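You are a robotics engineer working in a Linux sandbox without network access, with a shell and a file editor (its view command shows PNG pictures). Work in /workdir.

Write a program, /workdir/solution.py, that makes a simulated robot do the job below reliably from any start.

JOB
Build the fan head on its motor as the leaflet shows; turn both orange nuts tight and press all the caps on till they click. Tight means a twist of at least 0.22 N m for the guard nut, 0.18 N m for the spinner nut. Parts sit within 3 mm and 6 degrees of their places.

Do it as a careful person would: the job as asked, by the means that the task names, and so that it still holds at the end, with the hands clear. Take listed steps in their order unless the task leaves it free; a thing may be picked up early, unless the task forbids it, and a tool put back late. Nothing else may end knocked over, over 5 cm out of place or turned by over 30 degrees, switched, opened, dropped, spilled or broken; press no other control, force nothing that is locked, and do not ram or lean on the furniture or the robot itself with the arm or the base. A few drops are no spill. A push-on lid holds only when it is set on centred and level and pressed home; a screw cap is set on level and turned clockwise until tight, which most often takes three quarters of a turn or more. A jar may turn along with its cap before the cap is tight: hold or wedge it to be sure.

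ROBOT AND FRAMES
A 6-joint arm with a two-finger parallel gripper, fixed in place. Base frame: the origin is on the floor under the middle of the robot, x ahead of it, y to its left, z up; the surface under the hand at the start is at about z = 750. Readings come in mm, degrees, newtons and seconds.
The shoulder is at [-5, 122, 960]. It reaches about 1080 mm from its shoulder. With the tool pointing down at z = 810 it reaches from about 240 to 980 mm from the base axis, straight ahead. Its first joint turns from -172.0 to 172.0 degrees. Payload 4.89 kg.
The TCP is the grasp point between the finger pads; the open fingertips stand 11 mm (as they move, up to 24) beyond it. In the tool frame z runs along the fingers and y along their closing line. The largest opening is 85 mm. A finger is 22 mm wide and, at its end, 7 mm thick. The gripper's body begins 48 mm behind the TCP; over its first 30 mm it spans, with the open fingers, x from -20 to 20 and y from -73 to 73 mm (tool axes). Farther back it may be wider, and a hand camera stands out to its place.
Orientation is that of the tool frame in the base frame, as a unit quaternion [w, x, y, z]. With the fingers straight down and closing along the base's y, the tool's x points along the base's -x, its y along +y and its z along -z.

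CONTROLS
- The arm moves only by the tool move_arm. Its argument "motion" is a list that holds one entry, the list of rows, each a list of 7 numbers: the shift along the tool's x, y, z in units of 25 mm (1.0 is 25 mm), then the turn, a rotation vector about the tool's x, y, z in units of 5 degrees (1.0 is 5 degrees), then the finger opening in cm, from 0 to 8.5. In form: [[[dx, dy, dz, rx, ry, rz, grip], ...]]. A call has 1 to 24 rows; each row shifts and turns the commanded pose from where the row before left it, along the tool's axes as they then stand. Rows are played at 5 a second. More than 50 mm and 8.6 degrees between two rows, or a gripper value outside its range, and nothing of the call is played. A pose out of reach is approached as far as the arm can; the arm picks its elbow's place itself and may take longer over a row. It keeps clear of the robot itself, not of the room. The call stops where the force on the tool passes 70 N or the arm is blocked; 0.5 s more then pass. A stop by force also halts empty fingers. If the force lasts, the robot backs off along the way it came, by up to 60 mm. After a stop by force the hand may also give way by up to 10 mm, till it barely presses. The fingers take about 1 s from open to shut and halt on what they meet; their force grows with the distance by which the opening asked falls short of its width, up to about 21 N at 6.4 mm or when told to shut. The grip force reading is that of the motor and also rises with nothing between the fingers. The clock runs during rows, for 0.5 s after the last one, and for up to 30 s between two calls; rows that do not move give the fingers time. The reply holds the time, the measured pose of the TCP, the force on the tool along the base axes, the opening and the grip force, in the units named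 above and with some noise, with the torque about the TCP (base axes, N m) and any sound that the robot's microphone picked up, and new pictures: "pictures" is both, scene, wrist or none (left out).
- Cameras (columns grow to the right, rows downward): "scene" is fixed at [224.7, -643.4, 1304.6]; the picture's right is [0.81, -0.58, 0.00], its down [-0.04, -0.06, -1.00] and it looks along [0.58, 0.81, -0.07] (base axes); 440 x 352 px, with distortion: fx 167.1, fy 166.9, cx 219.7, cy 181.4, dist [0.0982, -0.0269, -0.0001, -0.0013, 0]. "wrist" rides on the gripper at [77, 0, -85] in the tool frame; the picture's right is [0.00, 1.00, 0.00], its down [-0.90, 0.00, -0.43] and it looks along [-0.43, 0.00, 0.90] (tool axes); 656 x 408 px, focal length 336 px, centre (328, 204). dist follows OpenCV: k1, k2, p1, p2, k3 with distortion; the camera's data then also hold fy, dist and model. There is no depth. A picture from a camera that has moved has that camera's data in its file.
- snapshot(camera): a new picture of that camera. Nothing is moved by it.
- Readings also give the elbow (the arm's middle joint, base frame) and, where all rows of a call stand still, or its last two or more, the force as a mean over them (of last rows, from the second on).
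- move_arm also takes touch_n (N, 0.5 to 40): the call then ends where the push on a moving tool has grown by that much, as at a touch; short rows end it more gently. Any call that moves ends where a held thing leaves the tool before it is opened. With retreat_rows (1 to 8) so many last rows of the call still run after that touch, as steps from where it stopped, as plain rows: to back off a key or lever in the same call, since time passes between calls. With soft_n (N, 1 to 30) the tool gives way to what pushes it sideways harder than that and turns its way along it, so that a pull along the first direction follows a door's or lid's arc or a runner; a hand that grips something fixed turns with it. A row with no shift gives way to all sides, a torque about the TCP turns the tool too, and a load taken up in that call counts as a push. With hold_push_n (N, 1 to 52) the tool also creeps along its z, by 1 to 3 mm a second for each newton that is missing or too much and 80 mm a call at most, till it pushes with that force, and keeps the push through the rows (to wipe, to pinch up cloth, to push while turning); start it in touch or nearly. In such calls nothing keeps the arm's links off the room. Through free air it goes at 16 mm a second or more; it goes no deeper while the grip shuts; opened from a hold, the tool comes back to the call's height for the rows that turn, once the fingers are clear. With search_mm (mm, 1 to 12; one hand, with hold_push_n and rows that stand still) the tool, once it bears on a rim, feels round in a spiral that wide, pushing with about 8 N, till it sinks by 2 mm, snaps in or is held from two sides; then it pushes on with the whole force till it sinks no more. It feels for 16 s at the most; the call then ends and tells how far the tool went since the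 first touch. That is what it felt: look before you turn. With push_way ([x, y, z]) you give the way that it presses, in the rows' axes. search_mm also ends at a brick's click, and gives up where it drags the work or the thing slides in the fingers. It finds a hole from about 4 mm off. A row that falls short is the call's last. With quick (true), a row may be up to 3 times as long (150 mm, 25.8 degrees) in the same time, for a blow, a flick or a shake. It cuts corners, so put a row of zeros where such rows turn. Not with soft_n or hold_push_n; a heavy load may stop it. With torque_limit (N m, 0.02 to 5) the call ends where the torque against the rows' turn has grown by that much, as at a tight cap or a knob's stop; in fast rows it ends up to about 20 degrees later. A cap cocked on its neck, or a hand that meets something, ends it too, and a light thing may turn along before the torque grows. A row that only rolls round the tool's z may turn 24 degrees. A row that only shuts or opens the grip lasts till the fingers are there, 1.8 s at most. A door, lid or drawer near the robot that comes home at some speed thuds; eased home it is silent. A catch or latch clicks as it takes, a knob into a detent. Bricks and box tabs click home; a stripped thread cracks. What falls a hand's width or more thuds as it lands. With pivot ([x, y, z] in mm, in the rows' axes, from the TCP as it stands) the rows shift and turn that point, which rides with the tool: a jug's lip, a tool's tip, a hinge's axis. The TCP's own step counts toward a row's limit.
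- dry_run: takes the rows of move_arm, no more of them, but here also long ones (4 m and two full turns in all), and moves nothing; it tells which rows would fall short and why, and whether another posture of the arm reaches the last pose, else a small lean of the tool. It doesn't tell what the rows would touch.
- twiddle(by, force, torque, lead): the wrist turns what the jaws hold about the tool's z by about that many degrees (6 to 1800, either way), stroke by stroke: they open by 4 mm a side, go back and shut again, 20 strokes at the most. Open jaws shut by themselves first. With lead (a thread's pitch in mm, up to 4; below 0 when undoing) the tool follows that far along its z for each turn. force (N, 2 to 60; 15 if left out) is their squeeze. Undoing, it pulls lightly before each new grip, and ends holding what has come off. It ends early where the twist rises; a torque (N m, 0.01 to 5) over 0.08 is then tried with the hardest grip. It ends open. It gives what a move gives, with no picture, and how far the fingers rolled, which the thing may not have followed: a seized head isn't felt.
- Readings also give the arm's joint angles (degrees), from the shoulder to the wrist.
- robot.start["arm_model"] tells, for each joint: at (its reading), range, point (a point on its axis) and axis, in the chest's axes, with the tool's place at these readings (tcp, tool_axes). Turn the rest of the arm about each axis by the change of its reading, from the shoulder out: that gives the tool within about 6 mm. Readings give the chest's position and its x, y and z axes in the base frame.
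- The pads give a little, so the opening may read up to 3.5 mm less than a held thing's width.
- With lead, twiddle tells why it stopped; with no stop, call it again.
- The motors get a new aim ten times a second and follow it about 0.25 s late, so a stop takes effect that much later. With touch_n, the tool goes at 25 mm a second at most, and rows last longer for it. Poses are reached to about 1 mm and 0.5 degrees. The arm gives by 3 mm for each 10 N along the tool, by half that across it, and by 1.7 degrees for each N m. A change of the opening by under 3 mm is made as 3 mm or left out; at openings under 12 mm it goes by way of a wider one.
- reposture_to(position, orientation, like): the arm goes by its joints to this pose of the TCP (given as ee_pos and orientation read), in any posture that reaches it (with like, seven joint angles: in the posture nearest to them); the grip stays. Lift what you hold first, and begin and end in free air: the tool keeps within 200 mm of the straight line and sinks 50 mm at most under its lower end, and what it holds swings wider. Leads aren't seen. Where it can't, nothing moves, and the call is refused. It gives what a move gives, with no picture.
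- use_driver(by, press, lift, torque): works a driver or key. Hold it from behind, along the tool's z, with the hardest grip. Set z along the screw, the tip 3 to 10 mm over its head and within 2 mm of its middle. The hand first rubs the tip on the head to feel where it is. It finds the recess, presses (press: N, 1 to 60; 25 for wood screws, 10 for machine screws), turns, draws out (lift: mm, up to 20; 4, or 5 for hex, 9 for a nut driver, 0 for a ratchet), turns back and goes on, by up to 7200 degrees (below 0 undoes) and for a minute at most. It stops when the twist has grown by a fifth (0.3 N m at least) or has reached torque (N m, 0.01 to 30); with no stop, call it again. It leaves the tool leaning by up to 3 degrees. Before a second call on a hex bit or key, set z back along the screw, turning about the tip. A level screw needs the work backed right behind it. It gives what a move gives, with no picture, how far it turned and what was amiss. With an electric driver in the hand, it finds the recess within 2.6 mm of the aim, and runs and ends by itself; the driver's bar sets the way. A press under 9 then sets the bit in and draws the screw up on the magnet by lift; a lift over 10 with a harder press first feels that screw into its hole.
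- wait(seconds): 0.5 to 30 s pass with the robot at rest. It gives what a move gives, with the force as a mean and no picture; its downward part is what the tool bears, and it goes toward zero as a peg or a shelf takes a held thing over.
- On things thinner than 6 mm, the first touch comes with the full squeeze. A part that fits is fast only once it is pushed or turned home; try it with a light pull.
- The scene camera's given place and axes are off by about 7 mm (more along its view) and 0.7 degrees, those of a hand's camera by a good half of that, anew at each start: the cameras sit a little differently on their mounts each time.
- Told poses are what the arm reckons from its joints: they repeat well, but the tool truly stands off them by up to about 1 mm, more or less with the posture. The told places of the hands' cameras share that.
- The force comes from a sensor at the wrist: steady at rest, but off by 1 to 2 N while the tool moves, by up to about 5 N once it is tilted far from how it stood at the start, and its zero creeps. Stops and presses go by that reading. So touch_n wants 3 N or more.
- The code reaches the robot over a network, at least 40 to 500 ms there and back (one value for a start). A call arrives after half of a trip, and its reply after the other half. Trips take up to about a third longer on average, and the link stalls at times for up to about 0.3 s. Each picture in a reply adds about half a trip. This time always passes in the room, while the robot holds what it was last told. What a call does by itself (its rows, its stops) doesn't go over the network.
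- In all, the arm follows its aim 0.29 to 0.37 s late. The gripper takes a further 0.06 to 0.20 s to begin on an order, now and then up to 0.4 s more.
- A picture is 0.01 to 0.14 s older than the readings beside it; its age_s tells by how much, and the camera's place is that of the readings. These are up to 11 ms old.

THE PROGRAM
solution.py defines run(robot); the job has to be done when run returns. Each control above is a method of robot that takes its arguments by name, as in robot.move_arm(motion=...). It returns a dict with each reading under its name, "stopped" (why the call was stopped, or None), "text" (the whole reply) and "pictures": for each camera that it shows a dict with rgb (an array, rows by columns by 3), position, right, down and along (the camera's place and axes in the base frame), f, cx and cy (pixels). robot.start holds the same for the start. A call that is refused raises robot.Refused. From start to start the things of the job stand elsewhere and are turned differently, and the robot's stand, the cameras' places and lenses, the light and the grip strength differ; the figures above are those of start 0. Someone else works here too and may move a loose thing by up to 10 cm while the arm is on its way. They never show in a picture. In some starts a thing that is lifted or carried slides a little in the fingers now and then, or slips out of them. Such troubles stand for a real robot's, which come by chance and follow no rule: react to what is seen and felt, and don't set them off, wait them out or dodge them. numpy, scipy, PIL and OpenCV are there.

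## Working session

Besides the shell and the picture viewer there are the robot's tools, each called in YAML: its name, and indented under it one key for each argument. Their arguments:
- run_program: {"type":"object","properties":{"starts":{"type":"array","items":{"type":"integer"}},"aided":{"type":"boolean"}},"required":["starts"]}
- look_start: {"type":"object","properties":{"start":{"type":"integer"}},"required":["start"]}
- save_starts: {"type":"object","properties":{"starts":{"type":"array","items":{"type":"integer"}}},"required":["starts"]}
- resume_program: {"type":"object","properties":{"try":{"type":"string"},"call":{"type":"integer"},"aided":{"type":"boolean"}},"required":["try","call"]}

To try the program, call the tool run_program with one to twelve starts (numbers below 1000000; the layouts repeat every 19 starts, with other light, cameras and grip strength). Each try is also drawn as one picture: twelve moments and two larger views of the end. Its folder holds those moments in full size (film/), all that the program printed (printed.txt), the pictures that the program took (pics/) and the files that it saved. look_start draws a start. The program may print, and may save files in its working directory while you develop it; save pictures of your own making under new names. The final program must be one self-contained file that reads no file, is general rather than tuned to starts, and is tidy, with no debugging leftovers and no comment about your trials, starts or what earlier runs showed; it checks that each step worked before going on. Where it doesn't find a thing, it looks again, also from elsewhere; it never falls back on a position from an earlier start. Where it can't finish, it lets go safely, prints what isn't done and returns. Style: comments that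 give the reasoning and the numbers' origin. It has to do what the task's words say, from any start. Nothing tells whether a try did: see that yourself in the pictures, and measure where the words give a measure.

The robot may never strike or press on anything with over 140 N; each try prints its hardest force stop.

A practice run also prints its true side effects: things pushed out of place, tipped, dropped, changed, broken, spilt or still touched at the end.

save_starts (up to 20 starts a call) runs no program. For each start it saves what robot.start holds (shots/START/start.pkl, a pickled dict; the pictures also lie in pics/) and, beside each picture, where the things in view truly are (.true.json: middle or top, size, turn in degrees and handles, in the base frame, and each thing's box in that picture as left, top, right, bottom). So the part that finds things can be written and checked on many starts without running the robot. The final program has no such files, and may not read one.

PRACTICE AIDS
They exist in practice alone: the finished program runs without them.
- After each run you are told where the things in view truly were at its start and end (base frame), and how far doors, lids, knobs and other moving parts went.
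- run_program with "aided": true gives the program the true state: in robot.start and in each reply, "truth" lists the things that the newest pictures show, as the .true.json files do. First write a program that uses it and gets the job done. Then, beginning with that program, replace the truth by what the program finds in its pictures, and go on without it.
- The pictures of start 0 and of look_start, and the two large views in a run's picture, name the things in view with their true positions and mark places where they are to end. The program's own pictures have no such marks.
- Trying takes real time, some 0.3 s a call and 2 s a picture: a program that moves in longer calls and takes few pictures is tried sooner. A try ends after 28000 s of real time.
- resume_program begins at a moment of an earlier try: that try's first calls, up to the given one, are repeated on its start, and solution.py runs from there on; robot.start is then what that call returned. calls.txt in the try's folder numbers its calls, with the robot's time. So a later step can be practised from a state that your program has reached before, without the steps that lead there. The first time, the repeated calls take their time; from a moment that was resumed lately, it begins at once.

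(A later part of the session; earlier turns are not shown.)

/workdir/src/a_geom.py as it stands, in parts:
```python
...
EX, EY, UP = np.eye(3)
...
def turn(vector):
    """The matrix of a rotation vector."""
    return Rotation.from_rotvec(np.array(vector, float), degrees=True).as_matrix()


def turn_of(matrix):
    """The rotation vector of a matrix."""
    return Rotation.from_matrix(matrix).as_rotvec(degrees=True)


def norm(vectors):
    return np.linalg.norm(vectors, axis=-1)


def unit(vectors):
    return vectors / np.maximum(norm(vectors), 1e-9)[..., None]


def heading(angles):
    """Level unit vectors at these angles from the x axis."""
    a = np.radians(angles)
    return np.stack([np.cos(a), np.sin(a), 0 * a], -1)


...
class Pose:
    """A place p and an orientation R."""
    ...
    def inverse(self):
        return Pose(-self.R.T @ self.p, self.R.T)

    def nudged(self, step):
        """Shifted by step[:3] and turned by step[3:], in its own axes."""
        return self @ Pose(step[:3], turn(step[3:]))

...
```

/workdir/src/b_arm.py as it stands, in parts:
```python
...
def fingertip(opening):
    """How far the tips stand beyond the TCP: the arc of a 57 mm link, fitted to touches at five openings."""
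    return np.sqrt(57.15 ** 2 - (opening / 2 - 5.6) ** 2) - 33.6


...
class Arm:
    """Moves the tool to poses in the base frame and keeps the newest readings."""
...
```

View /workdir/tmp/m.png

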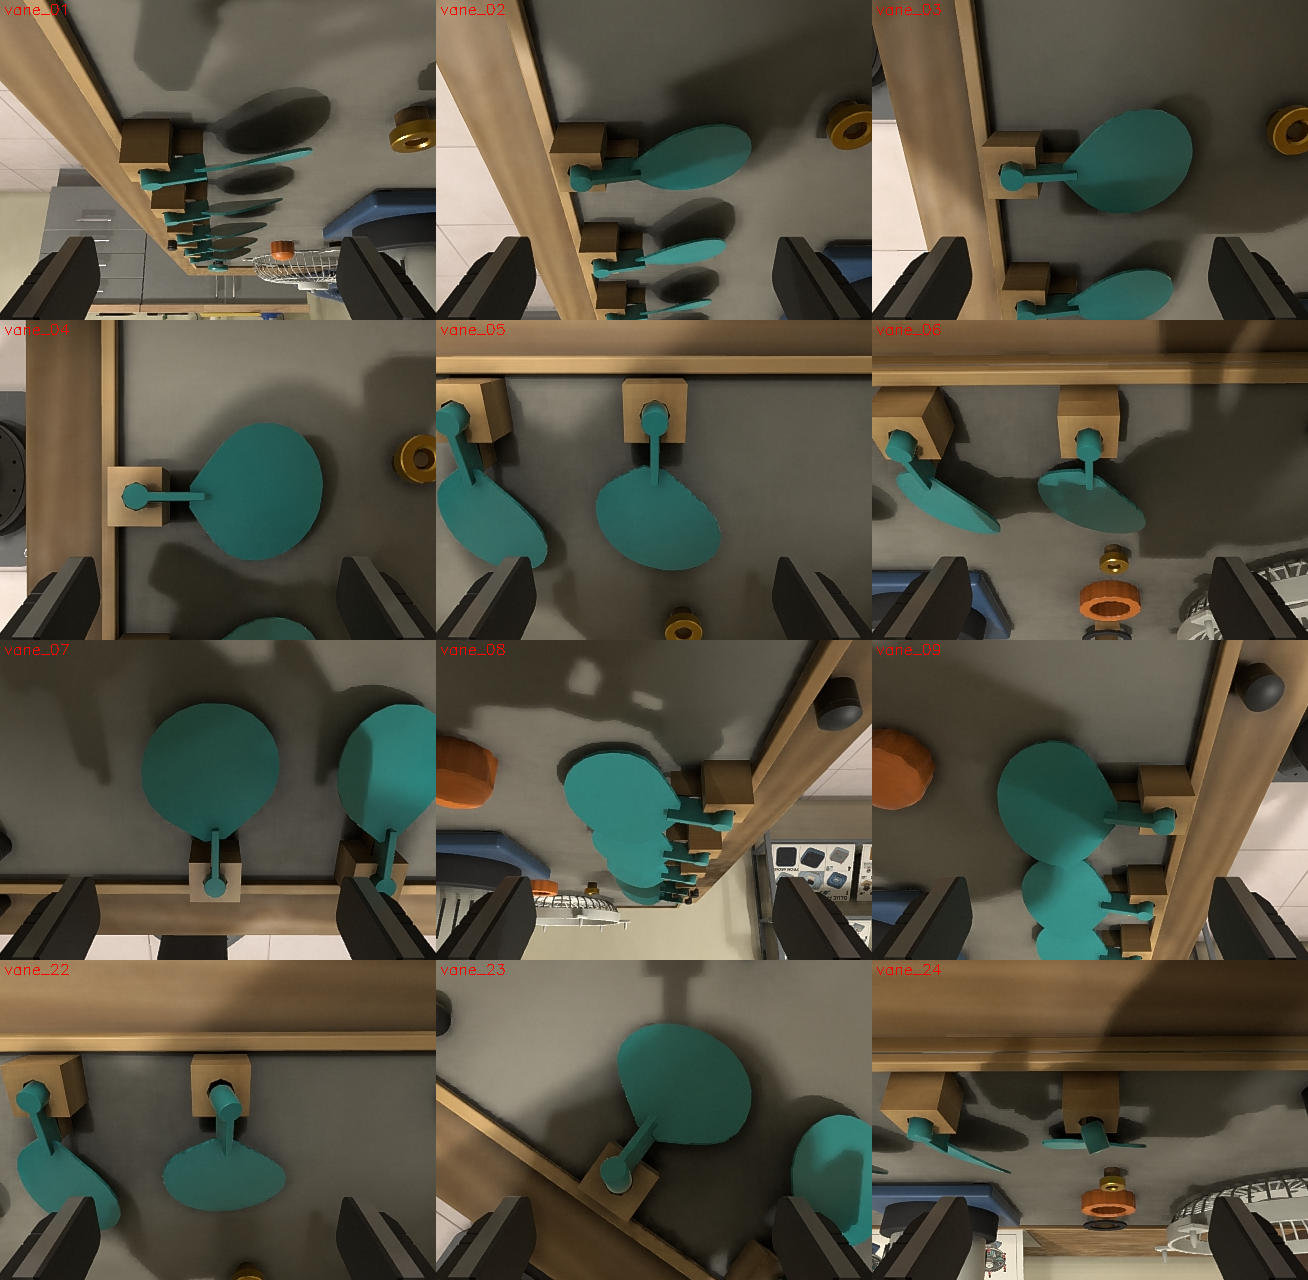

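```bash
cd /workdir && python3 - <<'EOF'
import pickle
for s in range(19):
    p=pickle.load(open(f'shots/{s}/start.pkl','rb')); w=p['pictures']['wrist']
    print(s,{k:v for k,v in w.items() if k not in('rgb','position','right','down','along')},p['ee_pos'],p['orientation'],p['joint angles'][0])
EOF
cat > src/c_view.py <<'EOF'


# ------------------------------------------------------------------------------------ pictures

def finger_pieces(opening):
    """The fingers as convex pieces in the tool frame: pad, knuckle and links of each."""
    y, z = opening / 2, fingertip(opening)
    pad = [(y, z), (y + 7.5, z), (y + 14, z - 25), (y + 14, z - 40), (y, z - 40)]
    knuckle = [(y + 1, z - 39), (y + 14, z - 37), (y + 31, z - 46), (y + 31, z - 60), (y + 1, z - 50)]
    links = [(y + 1, z - 45), (y + 31, z - 46), (70, -80), (6, -80)]
    return [np.array([(x, side * b, c) for b, c in section for x in (-half, half)])
            for section, half in ((pad, 11.0), (knuckle, 19.5), (links, 19.5)) for side in (-1, 1)]


class View:
    """One picture of the wrist camera. mount is how the camera truly sits, seen from its told place."""

    def __init__(self, arm, mount):
        picture = arm.reply["pictures"]["wrist"]
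        axes = np.array([picture["right"], picture["down"], picture["along"]]).T
        self.told = Pose(picture["position"], turn(turn_of(axes)))
        self.camera = self.told @ mount
        self.hand = arm.pose
        self.focal = picture["f"]
        self.centre = np.array([picture["cx"], picture["cy"]]) - 0.5
        self.rgb = cv2.GaussianBlur(np.asarray(picture["rgb"], np.float32), (0, 0), 0.7)
        hidden = np.zeros(self.rgb.shape[:2], np.uint8)
        for piece in finger_pieces(arm.opening):
            corners = (self.camera.inverse() @ self.hand)(piece)
            cv2.fillConvexPoly(hidden, cv2.convexHull(self.pixels(corners).round().astype(np.int32)), 1)
        hidden[[0, -1]] = hidden[:, [0, -1]] = 1
        self.free = 1 - cv2.dilate(hidden, np.ones((5, 5), np.uint8))

    def pixels(self, points):
        """Where points given in the camera's frame appear."""
        return points[..., :2] / np.maximum(points[..., 2:], 5.0) * self.focal + self.centre

    def project(self, points):
        return self.pixels(self.camera.inverse()(points))

    def colours(self, pixels):
        return self.read(self.rgb, pixels, cv2.INTER_LINEAR)

    def shows(self, pixels):
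        return self.read(self.free, pixels, cv2.INTER_NEAREST) > 0

    @staticmethod
    def read(image, pixels, method):
        table = np.float32(pixels).reshape(len(pixels), -1, 2)
        values = cv2.remap(image, table, None, method, borderMode=cv2.BORDER_REPLICATE)
        return values.reshape(pixels.shape[:-1] + image.shape[2:])
EOF
cat > dev/t.py <<'EOF'
import sys,glob,pickle,os,time,json
for f in sorted(glob.glob('/workdir/src/*.py')): exec(compile(open(f).read(),f,'exec'))
np.set_printoptions(suppress=True,precision=2,linewidth=170)
class R0:
    def __init__(s,d): s.start=d
def P6(x): return Pose().nudged(np.array(x,float))
M0=P6([.5,3.5,.4,.44,-.1,-.08])
def load(f,mount=Pose()):
    f=glob.glob(f)[0]; d=pickle.load(open(f,'rb')); d.setdefault('stopped',None); v=View(Arm(R0(d)),mount); v.reply=d; v.name=f.split('/')[-2][-7:]+'/'+f.split('/')[-1][:-4]; v.truth=d.get('truth',[]); return v
def bgr(v,gamma=1): return (255*(v.reply['pictures']['wrist']['rgb'][:,:,::-1]/255.)**gamma).astype(np.uint8).copy()
def sheet(ims,cols,out='/workdir/tmp/m.png',scale=1):
    ims=[cv2.resize(i,None,fx=scale,fy=scale,interpolation=cv2.INTER_AREA) for i in ims]
    while len(ims)%cols: ims.append(ims[0]*0)
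    cv2.imwrite(out,np.vstack([np.hstack(ims[i:i+cols]) for i in range(0,len(ims),cols)]))
EOF
python3 - <<'EOF'
exec(open('/workdir/dev/t.py').read())
ims=[]
for f in ['013_start0/14_*','014_start0/21_*','014_start0/23_*','013_start0/07_*','005_start0/motor_02','013_start0/12_*']:
    v=load(f'/workdir/runs/{f}.pkl',M0); im=bgr(v,.6); c,_=cv2.findContours(v.free,cv2.RETR_LIST,cv2.CHAIN_APPROX_NONE); cv2.drawContours(im,c,-1,(0,0,255),1); ims.append(im[200:])
sheet(ims,2)
EOF
```

```text
0 {'f': 335.9, 'cx': 328.0, 'cy': 204.0, 'age_s': 0.098} [490.9, 380.1, 1095.6] [-0.001, -0.001, 1.0, 0.0] 27.9
1 {'f': 335.9, 'cx': 328.0, 'cy': 204.0, 'age_s': 0.034} [529.7, 116.4, 1132.7] [0.0, 0.0, 1.0, 0.0] -2.1
2 {'f': 335.9, 'cx': 328.0, 'cy': 204.0, 'age_s': 0.039} [146.2, 541.0, 1121.5] [-0.001, 0.0, 1.0, -0.001] 66.8
3 {'f': 335.9, 'cx': 328.0, 'cy': 204.0, 'age_s': 0.108} [556.5, 64.5, 1059.5] [0.001, 0.0, 1.0, -0.001] -8.1
4 {'f': 335.9, 'cx': 328.0, 'cy': 204.0, 'age_s': 0.038} [572.0, 129.8, 1040.8] [0.0, 0.001, 1.0, 0.0] -0.5
5 {'f': 335.9, 'cx': 328.0, 'cy': 204.0, 'age_s': 0.112} [64.5, 453.9, 1050.8] [0.0, 0.0, 1.0, 0.0] 72.2
6 {'f': 335.9, 'cx': 328.0, 'cy': 204.0, 'age_s': 0.021} [544.3, 298.9, 1133.9] [0.001, -0.001, 1.0, 0.0] 18.1
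7 {'f': 335.9, 'cx': 328.0, 'cy': 204.0, 'age_s': 0.049} [533.9, 41.3, 1091.4] [0.001, 0.0, 1.0, 0.0] -11.4
8 {'f': 335.9, 'cx': 328.0, 'cy': 204.0, 'age_s': 0.108} [340.8, 482.1, 1125.9] [0.0, 0.0, 1.0, 0.0] 45.9
9 {'f': 335.9, 'cx': 328.0, 'cy': 204.0, 'age_s': 0.024} [599.3, 197.3, 1068.8] [-0.001, 0.001, 1.0, 0.001] 6.5
10 {'f': 335.9, 'cx': 328.0, 'cy': 204.0, 'age_s': 0.036} [532.5, 63.8, 1137.8] [-0.001, 0.004, 1.0, 0.002] -8.7
11 {'f': 335.9, 'cx': 328.0, 'cy': 204.0, 'age_s': 0.116} [244.0, 364.7, 1051.9] [-0.001, 0.0, 1.0, -0.001] 44.0
12 {'f': 335.9, 'cx': 328.0, 'cy': 204.0, 'age_s': 0.027} [575.4, 190.3, 1124.8] [0.0, 0.0, 1.0, 0.0] 6.2
13 {'f': 335.9, 'cx': 328.0, 'cy': 204.0, 'age_s': 0.048} [539.6, 150.9, 1044.0] [-0.001, 0.0, 1.0, 0.002] 1.9
14 {'f': 335.9, 'cx': 328.0, 'cy': 204.0, 'age_s': 0.031} [572.1, 74.2, 1098.7] [0.001, 0.0, 1.0, 0.0] -6.8
15 {'f': 335.9, 'cx': 328.0, 'cy': 204.0, 'age_s': 0.023} [297.9, 354.0, 1102.1] [0.002, 0.001, 1.0, 0.0] 37.9
16 {'f': 335.9, 'cx': 328.0, 'cy': 204.0, 'age_s': 0.085} [421.4, 220.6, 1063.6] [0.0, 0.0, 1.0, -0.001] 13.0
17 {'f': 335.9, 'cx': 328.0, 'cy': 204.0, 'age_s': 0.047} [602.5, -48.2, 1040.3] [0.0, 0.0, 1.0, 0.0] -19.3
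18 {'f': 335.9, 'cx': 328.0, 'cy': 204.0, 'age_s': 0.088} [495.3, 287.1, 1097.9] [0.001, 0.0, 1.0, 0.0] 18.5Traceback (most recent call last):
  File "<stdin>", line 4, in <module>
  File "<string>", line 9, in load
  File "/workdir/src/b_arm.py", line 85, in __init__
    self.note(robot.start)
    ~~~~~~~~~^^^^^^^^^^^^^
  File "/workdir/src/b_arm.py", line 88, in note
    w, x, y, z = reply["orientation"]
                 ~~~~~^^^^^^^^^^^^^^^
KeyError: 'orientation'
```

View /workdir/tmp/m.png

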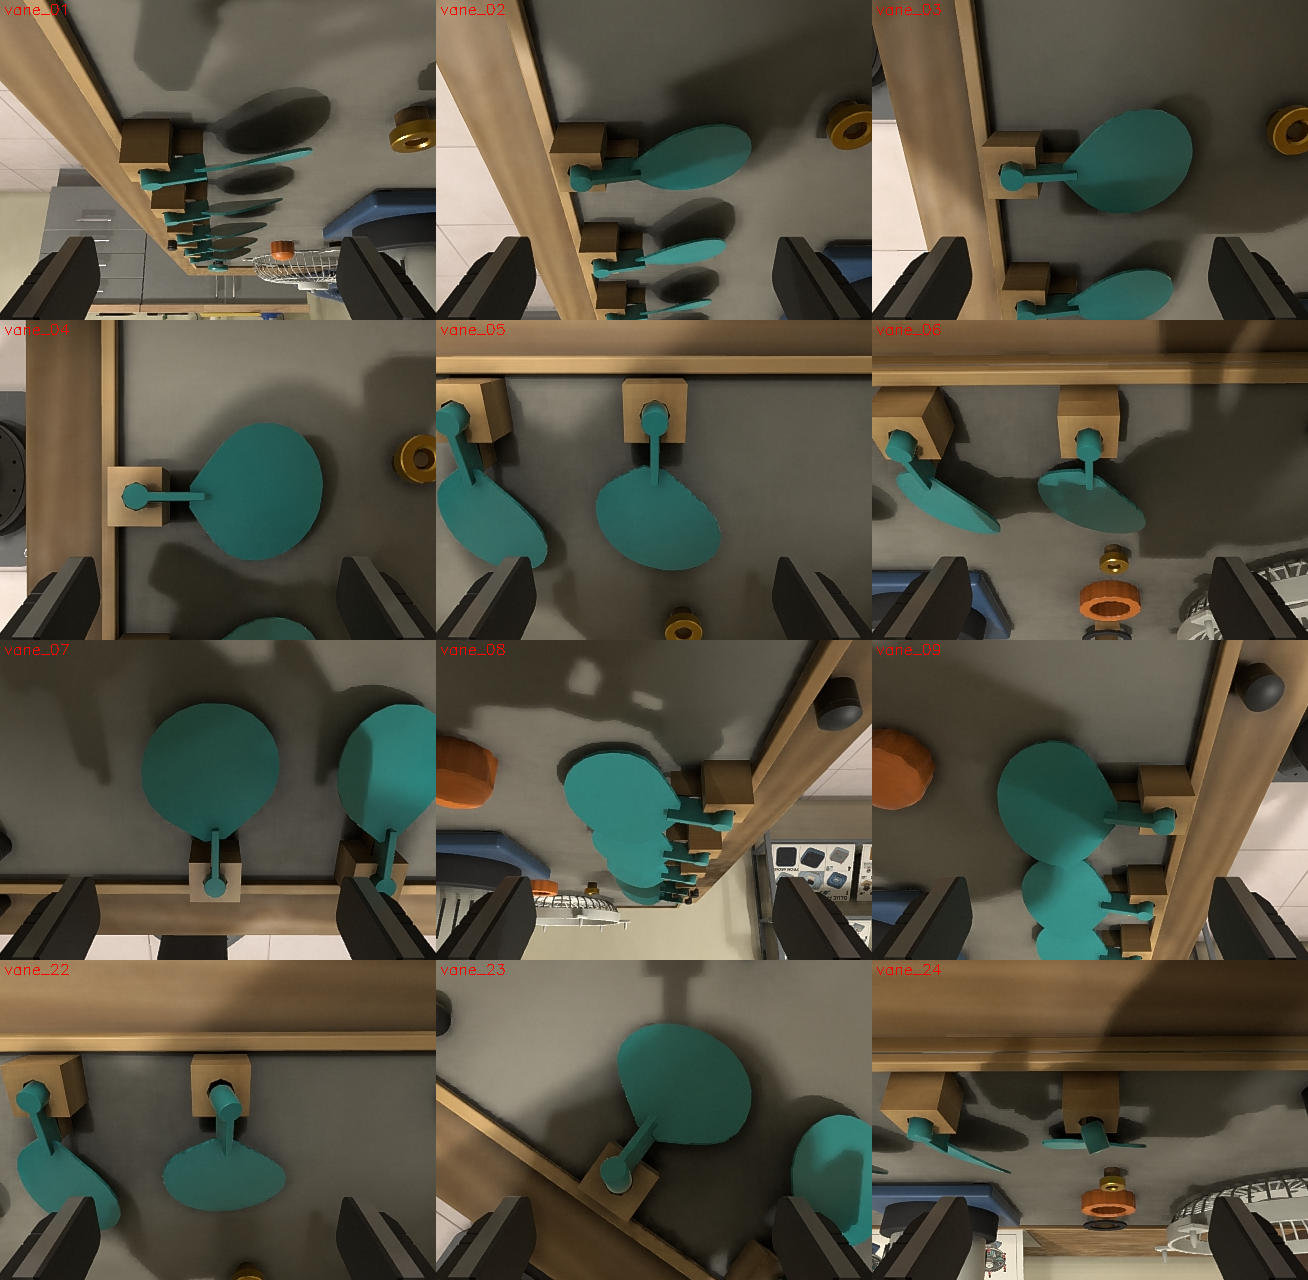

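```bash
cd /workdir && python3 - <<'EOF'
s=open('dev/t.py').read()
s=s.replace("d.setdefault('stopped',None); ","d.setdefault('stopped',None); fill(d); ")
s+='''
if os.path.exists('/workdir/tmp/m.png'): os.remove('/workdir/tmp/m.png')
def fill(d):
    if 'orientation' in d: return
    w=d['pictures']['wrist']; h=Pose(w['position'],turn(turn_of(np.array([w['right'],w['down'],w['along']]).T)))@CAMH
    q=Rotation.from_matrix(h.R).as_quat(); d.update(ee_pos=h.p,orientation=[q[3],*q[:3]],opening=85.)
_v=load('/workdir/shots/1/start.pkl'); CAMH=_v.told.inverse()@_v.hand
'''
open('dev/t.py','w').write(s)
EOF
python3 - <<'EOF'
exec(open('/workdir/dev/t.py').read())
print(CAMH.inverse().p,CAMH.inverse().R)
ims=[]
for f in ['013_start0/14_*','014_start0/21_*','014_start0/23_*','013_start0/07_*','005_start0/motor_02','013_start0/12_*']:
    v=load(f'/workdir/runs/{f}.pkl',M0); im=bgr(v,.6); c,_=cv2.findContours(v.free,cv2.RETR_LIST,cv2.CHAIN_APPROX_NONE); cv2.drawContours(im,c,-1,(0,0,255),1); ims.append(im[200:])
sheet(ims,2)
EOF
```

```text
[ 76.3   0.8 -85.5] [[ 0.   -0.9  -0.43]
 [ 1.    0.    0.  ]
 [ 0.   -0.43  0.9 ]]
```

View /workdir/tmp/m.png

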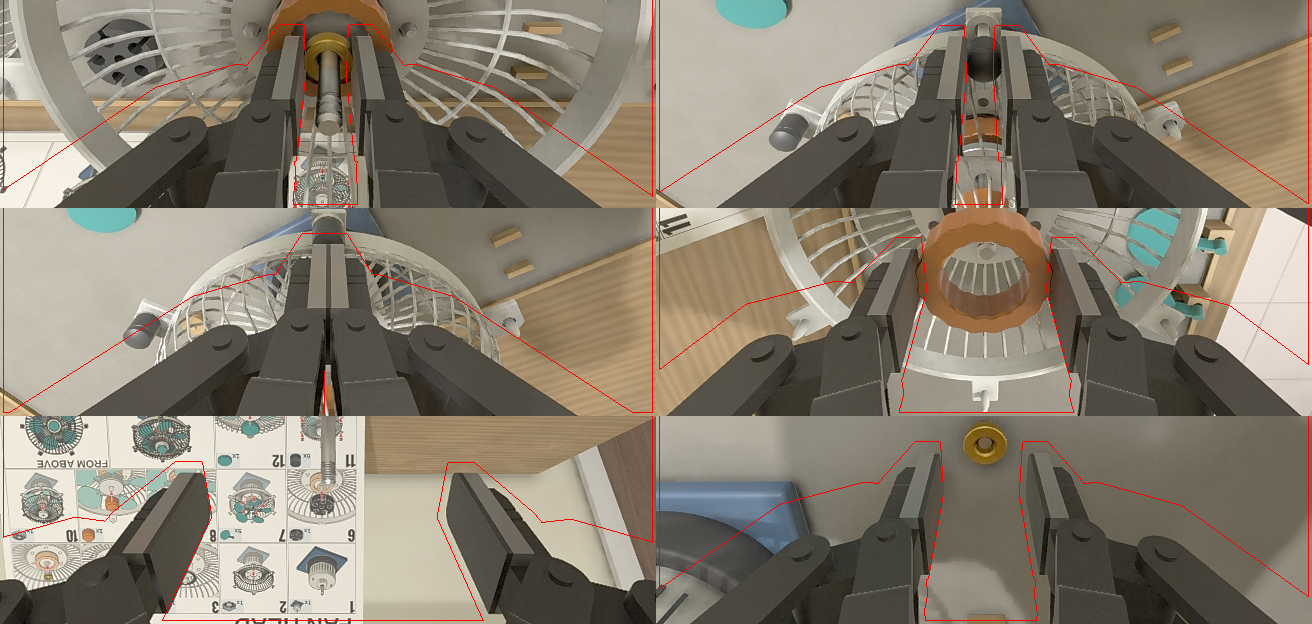

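```bash
cd /workdir && cat > src/d_fit.py <<'EOF'


# ------------------------------------------------------------------- matching outlines to edges

# Weights on log colour that are higher on a part than around it, whatever the light's strength or cast.
TEAL, ORANGE, GOLD, BLUE = np.array([[-1, 0.6, 0.4], [1, -1, 0], [0, 1, -1], [-1, 0, 1]])
LIGHT, DARK, ANY = np.full(3, 1 / 3), np.full(3, -1 / 3), np.zeros(3)
SAMPLES = np.random.default_rng(0).uniform(-1, 1, (1500, 12))
SAMPLES *= np.linspace(0, 1, len(SAMPLES))[:, None] ** 0.3


def shade(colours, tint):
    return np.log(colours + 10) @ tint


def cross(a, b):
    return a[..., 0] * b[..., 1] - a[..., 1] * b[..., 0]


class Outline:
    """The silhouette of convex pieces taken together or, for a hole, the view through all its rings."""

    def __init__(self, tint, *pieces, hole=False, spacing=4.0):
        self.tint, self.pieces, self.hole, self.spacing = tint, pieces, hole, spacing

    def trace(self, view, seen):
        """Points on the outline and its normals in the picture; seen is the pose in the camera's frame."""
        hulls = []
        for piece in self.pieces:
            pixels = view.pixels(seen(piece))
            order = cv2.convexHull(np.float32(pixels), returnPoints=False)[:, 0]
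            order = np.append(order, order[0])
            hulls.append((piece[order], pixels[order], np.diff(pixels[order], axis=0)))
        points, normals = [], []
        for corners, pixels, sides in hulls:
            run = np.append(0, np.cumsum(norm(sides))) + 1e-6 * np.arange(len(pixels))
            count = int(np.clip(run[-1] / self.spacing, 8, 120))
            side, share = np.divmod(np.interp((np.arange(count) + 0.5) / count * run[-1], run, range(len(run))), 1)
            side = side.astype(int)
            on = corners[side] + share[:, None] * (corners[side + 1] - corners[side])
            at = view.pixels(seen(on))
            keep = view.shows(at)
            for _, other, other_sides in hulls:
                if other is not pixels:
                    depth = cross(unit(other_sides), at[:, None] - other[:-1]).min(axis=1)
                    keep &= depth > 0 if self.hole else depth < -0.5
            points.append(on[keep])
            normals.append(unit(sides[side[keep]][:, ::-1]) * ((-1, 1) if self.hole else (1, -1)))
        return np.vstack(points), np.vstack(normals)


class Edges:
    """How much each place across a shape's outline looks like its edge, from 0 to 1."""

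    def __init__(self, shape, view, seen, reach):
        traced = [outline.trace(view, seen) for outline in shape]
        self.view = view
        self.points = np.vstack([points for points, _ in traced])
        self.normals = np.vstack([normals for _, normals in traced])
        self.pixels = view.pixels(seen(self.points))
        self.steps = np.arange(-round(2 * reach), round(2 * reach) + 1) / 2
        self.contrast = self.strength = np.zeros((0, len(self.steps)))
        if len(self.points):
            tints = np.vstack([np.tile(o.tint, (len(points), 1)) for o, (points, _) in zip(shape, traced)])
            wide = np.arange(-3, len(self.steps) + 3) / 2 + self.steps[0]
            across = self.pixels[:, None] + wide[:, None] * self.normals[:, None]
            colours = view.colours(across)
            keyed = (np.log(colours + 10) * tints[:, None]).sum(axis=2)
            right_way = (keyed[:, :-6] >= keyed[:, 6:]) & view.shows(across[:, 3:-3])
            self.contrast = norm(colours[:, 5:-1] - colours[:, 1:-5])
            relative = self.contrast / (norm(colours[:, 5:-1] + colours[:, 1:-5]) / 2 + 30)
            self.strength = relative / (relative + 0.08) * np.where(right_way, 1.0, 0.4)

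    def offsets(self, seen):
        """How far the outline moves along its normals if the shape is at this pose instead."""
        return ((self.view.pixels(seen(self.points)) - self.pixels) * self.normals).sum(axis=1)

    def score(self, offsets):
        index = np.clip(np.rint(2 * (offsets - self.steps[0])).astype(int), 0, len(self.steps) - 1)
        return self.strength[np.arange(len(self.points)), index].sum(axis=-1)

    def nearest(self, spread):
        """For each point the offset and the strength of the best edge close by."""
        before, here, after = self.contrast[:, :-2], self.contrast[:, 1:-1], self.contrast[:, 2:]
        peaks = self.strength[:, 1:-1] * ((here >= before) & (here > after))
        best = np.arange(len(here)), (peaks * np.exp(-0.5 * (self.steps[1:-1] / spread) ** 2)).argmax(axis=1)
        fraction = (after - before)[best] / np.maximum(2 * (2 * here - before - after)[best], 1e-6)
        return self.steps[1:-1][best[1]] + np.clip(fraction, -0.5, 0.5) / 2, peaks[best]


def adjust(shape, views, seen, leeway):
    """Finds the values, each within about its leeway of zero, at which the shape fits the pictures best.

    seen(values, view) is the shape's pose in the camera's frame. Also gives the share of the outline
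    that then lies on an edge.
    """
    leeway = np.array(leeway, float)
    basis = np.diag(leeway)[leeway > 0]
    x, quality = np.zeros(len(basis)), 0.0
    # Wide rounds try many values at once and keep the best; the narrow ones are least squares.
    for width, spread in ((1, 0), (0.5, 0), (0.2, 0), (0, 2), (0, 1.5), (0, 1), (0, 1)):
        trials = SAMPLES[:, :len(x)] * width
        scores, normal, pull, count, quality = 0.0, 4 * np.eye(len(x)), -4 * x, 0, 0.0
        for view in views:
            pose = seen(x @ basis, view)
            edges = Edges(shape, view, pose, 4 + 30 * width)
            slopes = np.array([edges.offsets(seen(x @ basis + 0.01 * step, view)) * 100 for step in basis])
            count += len(edges.points)
            if width:
                scores = scores + edges.score(trials @ slopes)
            else:
                miss, strength = edges.nearest(spread)
                weight = strength ** 2 / (1 + (2 * miss / spread) ** 2)
                normal, pull = normal + slopes * weight @ slopes.T, pull + slopes * weight @ miss
                quality += (strength * np.exp(-0.5 * (miss / 0.9) ** 2)).sum()
        if count < 8:
            return x @ basis, 0.0
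        if width:
            x = x + trials[np.argmax(scores / count - 0.02 * ((x + trials) ** 2).sum(axis=1))]
        else:
            x, quality = x + np.linalg.solve(normal, pull), quality / count
    return x @ basis, quality


def fit(shape, views, guess, leeway):
    """The pose near a guess that fits the pictures, and its quality; leeway is in the guess's own axes."""
    step, quality = adjust(shape, views, lambda step, view: view.camera.inverse() @ guess.nudged(step), leeway)
    return guess.nudged(step), quality
EOF
cat > src/e_shapes.py <<'EOF'


# ---------------------------------------------------------------------------------- the things

def ring(radius, z, at=np.zeros(3), sides=36):
    return at + radius * heading(np.arange(sides) * 360 / sides) + z * UP


def lathe(*profile, at=np.zeros(3), sides=36):
    return np.vstack([ring(radius, z, at, sides) for radius, z in profile])


def box(xs, ys, zs, yaw=0.0):
    return np.array([(x, y, z) for x in xs for y in ys for z in zs]) @ turn(yaw * UP).T


def bore(tint, radius, low, high, at=np.zeros(3)):
    return Outline(tint, ring(radius, low, at), ring(radius, high, at), hole=True)


MOTOR = [Outline(LIGHT, ring(43.5, 0)), Outline(ANY, lathe((16, 0), (16, 18))), Outline(ANY, lathe((3.75, 22), (3.75, 59))),
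         Outline(BLUE, box((-60, 60), (-60, 60), (-90, -80)), spacing=8)]
EOF
cat >> dev/t.py <<'EOF'
def draw(v,items,gamma=.7,s=1,crop=None):
    im=bgr(v,gamma); o=np.zeros(2)
    if crop:
        c=v.project(items[0][1].p if len(crop)<3 else items[0][1](crop[2])); o=np.clip((c-np.array(crop[:2])/2).round(),0,[656-crop[0],408-crop[1]]).astype(int); im=im[o[1]:o[1]+crop[1],o[0]:o[0]+crop[0]]
    im=cv2.resize(im,None,fx=s,fy=s,interpolation=cv2.INTER_CUBIC)
    for sh,p in items:
        e=Edges(sh,v,v.camera.inverse()@p,4)
        if not len(e.points): continue
        m,st=e.nearest(1)
        for q,mm,ss in zip(e.pixels,m,st):
            cv2.circle(im,tuple(int(t) for t in (((q-o+.5)*s-.5)*8).round()),6,(0,255,0) if abs(mm)<.9 and ss>.45 else (0,0,255),-1,cv2.LINE_AA,3)
    cv2.putText(im,v.name,(2,10),0,.35,(0,255,255)); return im
EOF
python3 - <<'EOF'
exec(open('/workdir/dev/t.py').read())
ims=[]
for s in (5,9,16,18):
    vs=[load(f) for f in sorted(glob.glob(f'runs/011_start{s}/cal*.pkl'))]
    K=pickle.load(open(f'runs/011_start{s}/known.pk','rb')); m=[t for t in K if t['name']=='motor housing'][0]['centre']
    z=pickle.load(open(f'runs/011_start{s}/touch.pk','rb'))['ee_pos'][2]-fingertip(0)-60
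    g=Pose([m[0],m[1],z],turn(-45*UP)); t=time.time()
    x,q=adjust(MOTOR,vs,lambda x,v:(v.told.nudged(x[:6])).inverse()@g.nudged(x[6:]),[6,6,6,1,1,1,3,3,0,0,0,2])
    print(s,x,q,time.time()-t,z,(vs[0].hand.inverse()@vs[0].told).p,(vs[2].hand.inverse()@vs[2].told).p)
    v=load(f'runs/011_start{s}/cal_06.pkl',P6(x[:6])); im=draw(v,[(MOTOR,g.nudged(x[6:]))]); c,_=cv2.findContours(v.free,cv2.RETR_LIST,cv2.CHAIN_APPROX_NONE); cv2.drawContours(im,c,-1,(0,0,255),1); ims.append(im)
sheet(ims,2)
EOF
```

```text
5 [-1.32  1.28  6.34 -0.4  -0.06  0.06  0.79  0.79  0.    0.    0.    0.17] 0.48262388634855863 0.2176196575164795 848.7250274725341 [ 77.49  -0.79 -85.51] [ 76.3    0.9  -85.61]
9 [-2.23 -0.23  0.39 -0.3   0.11  0.09  0.72  0.98  0.    0.    0.   -0.27] 0.40422674098103534 0.18371248245239258 847.8250274725341 [ 77.06  -0.79 -85.86] [ 76.52   0.69 -85.89]
16 [ 2.55 -0.47 -2.15 -0.38  0.18 -0.02 -0.19  0.15  0.    0.    0.   -0.13] 0.45280998966463426 0.10526037216186523 848.525027472534 [ 77.34  -0.78 -85.74] [ 76.4    0.64 -85.72]
18 [-0.75  1.95 -4.76 -0.11  0.26  0.16 -0.99 -0.91  0.    0.    0.    0.22] 0.4494610998100265 0.10612916946411133 848.7250274725341 [ 75.99   0.48 -85.39] [ 77.27  -0.54 -86.09]
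```

View /workdir/tmp/m.png

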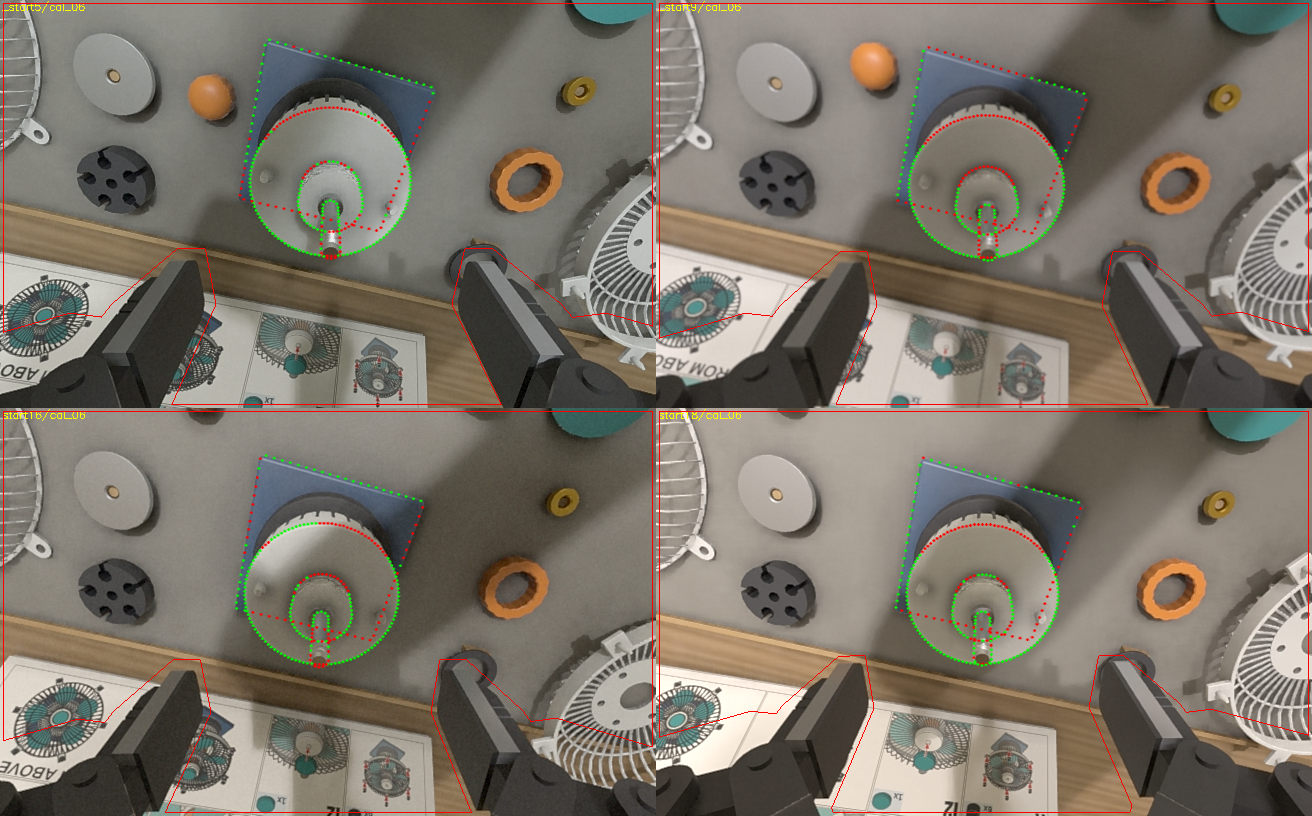

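```bash
cd /workdir && python3 - <<'EOF'
exec(open('/workdir/dev/t.py').read())
for s in (5,18):
  for f in sorted(glob.glob(f'runs/011_start{s}/*.pkl'),key=lambda f:f[-6:])[::3]:
    v=load(f); r=v.hand.inverse()@v.told
    print(v.name[-16:].rjust(16),v.hand.p.round(),(v.told.p-v.hand([77,0,-85])),turn_of(CAMH.R@r.R))
EOF
```

```text
start5/survey_01 [ 848.  176. 1051.] [0.74 0.4  0.58] [-0.21 -0.05  0.05]
start5/survey_04 [ 382.  643. 1050.] [0.96 0.21 0.56] [-0.06 -0.02  0.01]
  _start5/cal_07 [738. 533. 934.] [1.06 0.42 0.61] [-0.09  0.07  0.14]
tart5/vanehub_10 [898. 474. 811.] [1.01 0.41 0.99] [-0.1   0.04  0.02]
5/guardwasher_13 [681. 695. 804.] [0.82 0.34 0.51] [-0.03 -0.05 -0.  ]
rt5/rearguard_16 [516. 752. 910.] [0.81 0.5  0.9 ] [-0.01 -0.12 -0.08]
start5/rimcap_19 [433. 500. 826.] [1.03 0.33 0.46] [-0.09  0.01 -0.02]
_start5/lying_22 [394. 478. 812.] [0.86 0.19 0.52] [-0.08 -0.01  0.01]
tart5/fanvane_25 [507. 500. 825.] [0.73 0.62 0.78] [-0.11 -0.08 -0.02]
start5/rimcap_28 [775. 213. 825.] [1.17 0.46 0.82] [-0.04  0.04  0.06]
tart18/survey_01 [ 919.  106. 1050.] [-0.61  0.28  0.53] [0.   0.09 0.02]
tart18/survey_04 [ 452.  572. 1049.] [-0.8   0.21  0.57] [-0.02  0.12 -0.02]
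  start18/cal_07 [809. 463. 934.] [-0.51 -0.33  1.09] [ 0.15  0.11 -0.11]
art18/vanehub_10 [969. 403. 812.] [-0.6   0.28  0.8 ] [0.15 0.11 0.03]
8/guardwasher_13 [750. 622. 809.] [-0.96  0.48  0.52] [0.1  0.08 0.01]
t18/rearguard_16 [585. 681. 909.] [-0.67  0.25  0.5 ] [ 0.16  0.05 -0.01]
tart18/rimcap_19 [504. 448. 826.] [-0.38  0.27  0.6 ] [0.12 0.08 0.05]
tart18/rimcap_22 [823. 135. 826.] [-0.94  0.21  0.26] [0.05 0.   0.03]
tart18/hubcap_25 [950.  88. 815.] [-0.56  0.09  0.51] [0.12 0.07 0.02]
```

```bash
cd /workdir && python3 - <<'EOF'
s=open('src/c_view.py').read()
s=s.replace('''mount is how the camera truly sits, seen from its told place."""''','''mount is the camera's pose in the tool frame."""''')
s=s.replace('''        axes = np.array([picture["right"], picture["down"], picture["along"]]).T
        self.told = Pose(picture["position"], turn(turn_of(axes)))
        self.camera = self.told @ mount
        self.hand = arm.pose
''','''        self.hand, self.camera = arm.pose, arm.pose @ mount
''').replace("corners = (self.camera.inverse() @ self.hand)(piece)","corners = mount.inverse()(piece)")
s=s.replace('''class View:''','''def told_mount(arm):
    picture = arm.reply["pictures"]["wrist"]
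    axes = np.array([picture["right"], picture["down"], picture["along"]]).T
    return arm.pose.inverse() @ Pose(picture["position"], turn(turn_of(axes)))


class View:''')
s=s.replace('''    pad = [(y, z), (y + 7.5, z), (y + 14, z - 25), (y + 14, z - 40), (y, z - 40)]
    knuckle = [(y + 1, z - 39), (y + 14, z - 37), (y + 31, z - 46), (y + 31, z - 60), (y + 1, z - 50)]
    links = [(y + 1, z - 45), (y + 31, z - 46), (70, -80), (6, -80)]
    return [np.array([(x, side * b, c) for b, c in section for x in (-half, half)])
            for section, half in ((pad, 11.0), (knuckle, 19.5), (links, 19.5)) for side in (-1, 1)]''',
'''    pad = [(y, z), (y + 7, z), (y + 15, z - 18), (y + 15, z - 40), (y, z - 40)]
    outer_link = [(y + 1, z - 39), (y + 31, z - 45), (70, -80), (6, -80)]
    inner_link = [(y + 1, z - 42), (y + 13, z - 42), (19, -80), (6, -80)]
    return [np.array([(x, side * b, c) for b, c in section for x in (-half, half)])
            for section, half in ((pad, 9.0), (outer_link, 12.0), (inner_link, 18.0)) for side in (-1, 1)]''')
open('src/c_view.py','w').write(s)
s=open('src/d_fit.py').read()
s=s.replace('''hole=False, spacing=4.0):
        self.tint, self.pieces, self.hole, self.spacing = tint, pieces, hole, spacing''','''hole=False, behind=(), spacing=4.0):
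        self.tint, self.pieces, self.hole, self.behind, self.spacing = tint, pieces, hole, behind, spacing''')
s=s.replace("for piece in self.pieces:","for piece in (*self.pieces, *self.behind):").replace("for corners, pixels, sides in hulls:","for corners, pixels, sides in hulls[:len(self.pieces)]:")
open('src/d_fit.py','w').write(s)
s=open('dev/t.py').read()
s=s.replace("M0=P6([.5,3.5,.4,.44,-.1,-.08])","NOM=Pose([77,0,-85],np.array([[0,-np.cos(.445),-np.sin(.445)],[1,0,0],[0,-np.sin(.445),np.cos(.445)]]))\nM0=NOM@P6([.5,3.5,.4,.44,-.1,-.08])").replace("mount=Pose()","mount=NOM")
s=s.replace("_v=load('/workdir/shots/1/start.pkl'); CAMH=_v.told.inverse()@_v.hand","CAMH=NOM.inverse()")
open('dev/t.py','w').write(s)
EOF
python3 - <<'EOF'
exec(open('/workdir/dev/t.py').read())
print(np.mean([turn_of(NOM.R.T@told_mount(Arm(R0(pickle.load(open(f'shots/{s}/start.pkl','rb'))))).R) for s in range(19)],0))
o=[]
for f in glob.glob('runs/01[34]_start0/*.pkl'):
    v=load(f); o.append(np.array(v.reply['pictures']['wrist']['position'])-v.camera.p)
print(np.mean(o,0),np.std(o,0))
print([ (f[-14:], 'orientation' in pickle.load(open(f,'rb'))) for f in ['runs/005_start0/vane_22.pkl','runs/006_start0/vane_01.pkl']])
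ims=[]
for f,c in [('005_start0/motor_02',(328,150)),('005_start0/hub_35',(328,204)),('005_start0/hub_34',(328,204)),('005_start0/cap_27',(328,204)),('005_start0/hubcap_39',(328,204)),('005_start0/spin_30',(328,204)),('005_start0/collar_21',(328,204)),('005_start0/disc_33',(328,204)),('005_start0/nut_18',(328,204)),('005_start0/front_42',(328,204)),('011_start5/lying_20',(328,295)),('011_start9/lying_2[1-3]',(328,295))]:
    v=load(f'runs/{f}.pkl',M0); ims.append(cv2.resize(bgr(v,.6)[c[1]-80:c[1]+80,c[0]-80:c[0]+80],None,fx=2,fy=2,interpolation=cv2.INTER_CUBIC))
sheet(ims,4)
EOF
```

```text
[ 0.02  0.02 -0.01]
[0.39 1.09 0.91] [0.21 0.22 0.14]
[('t0/vane_22.pkl', False), ('t0/vane_01.pkl', False)]
```

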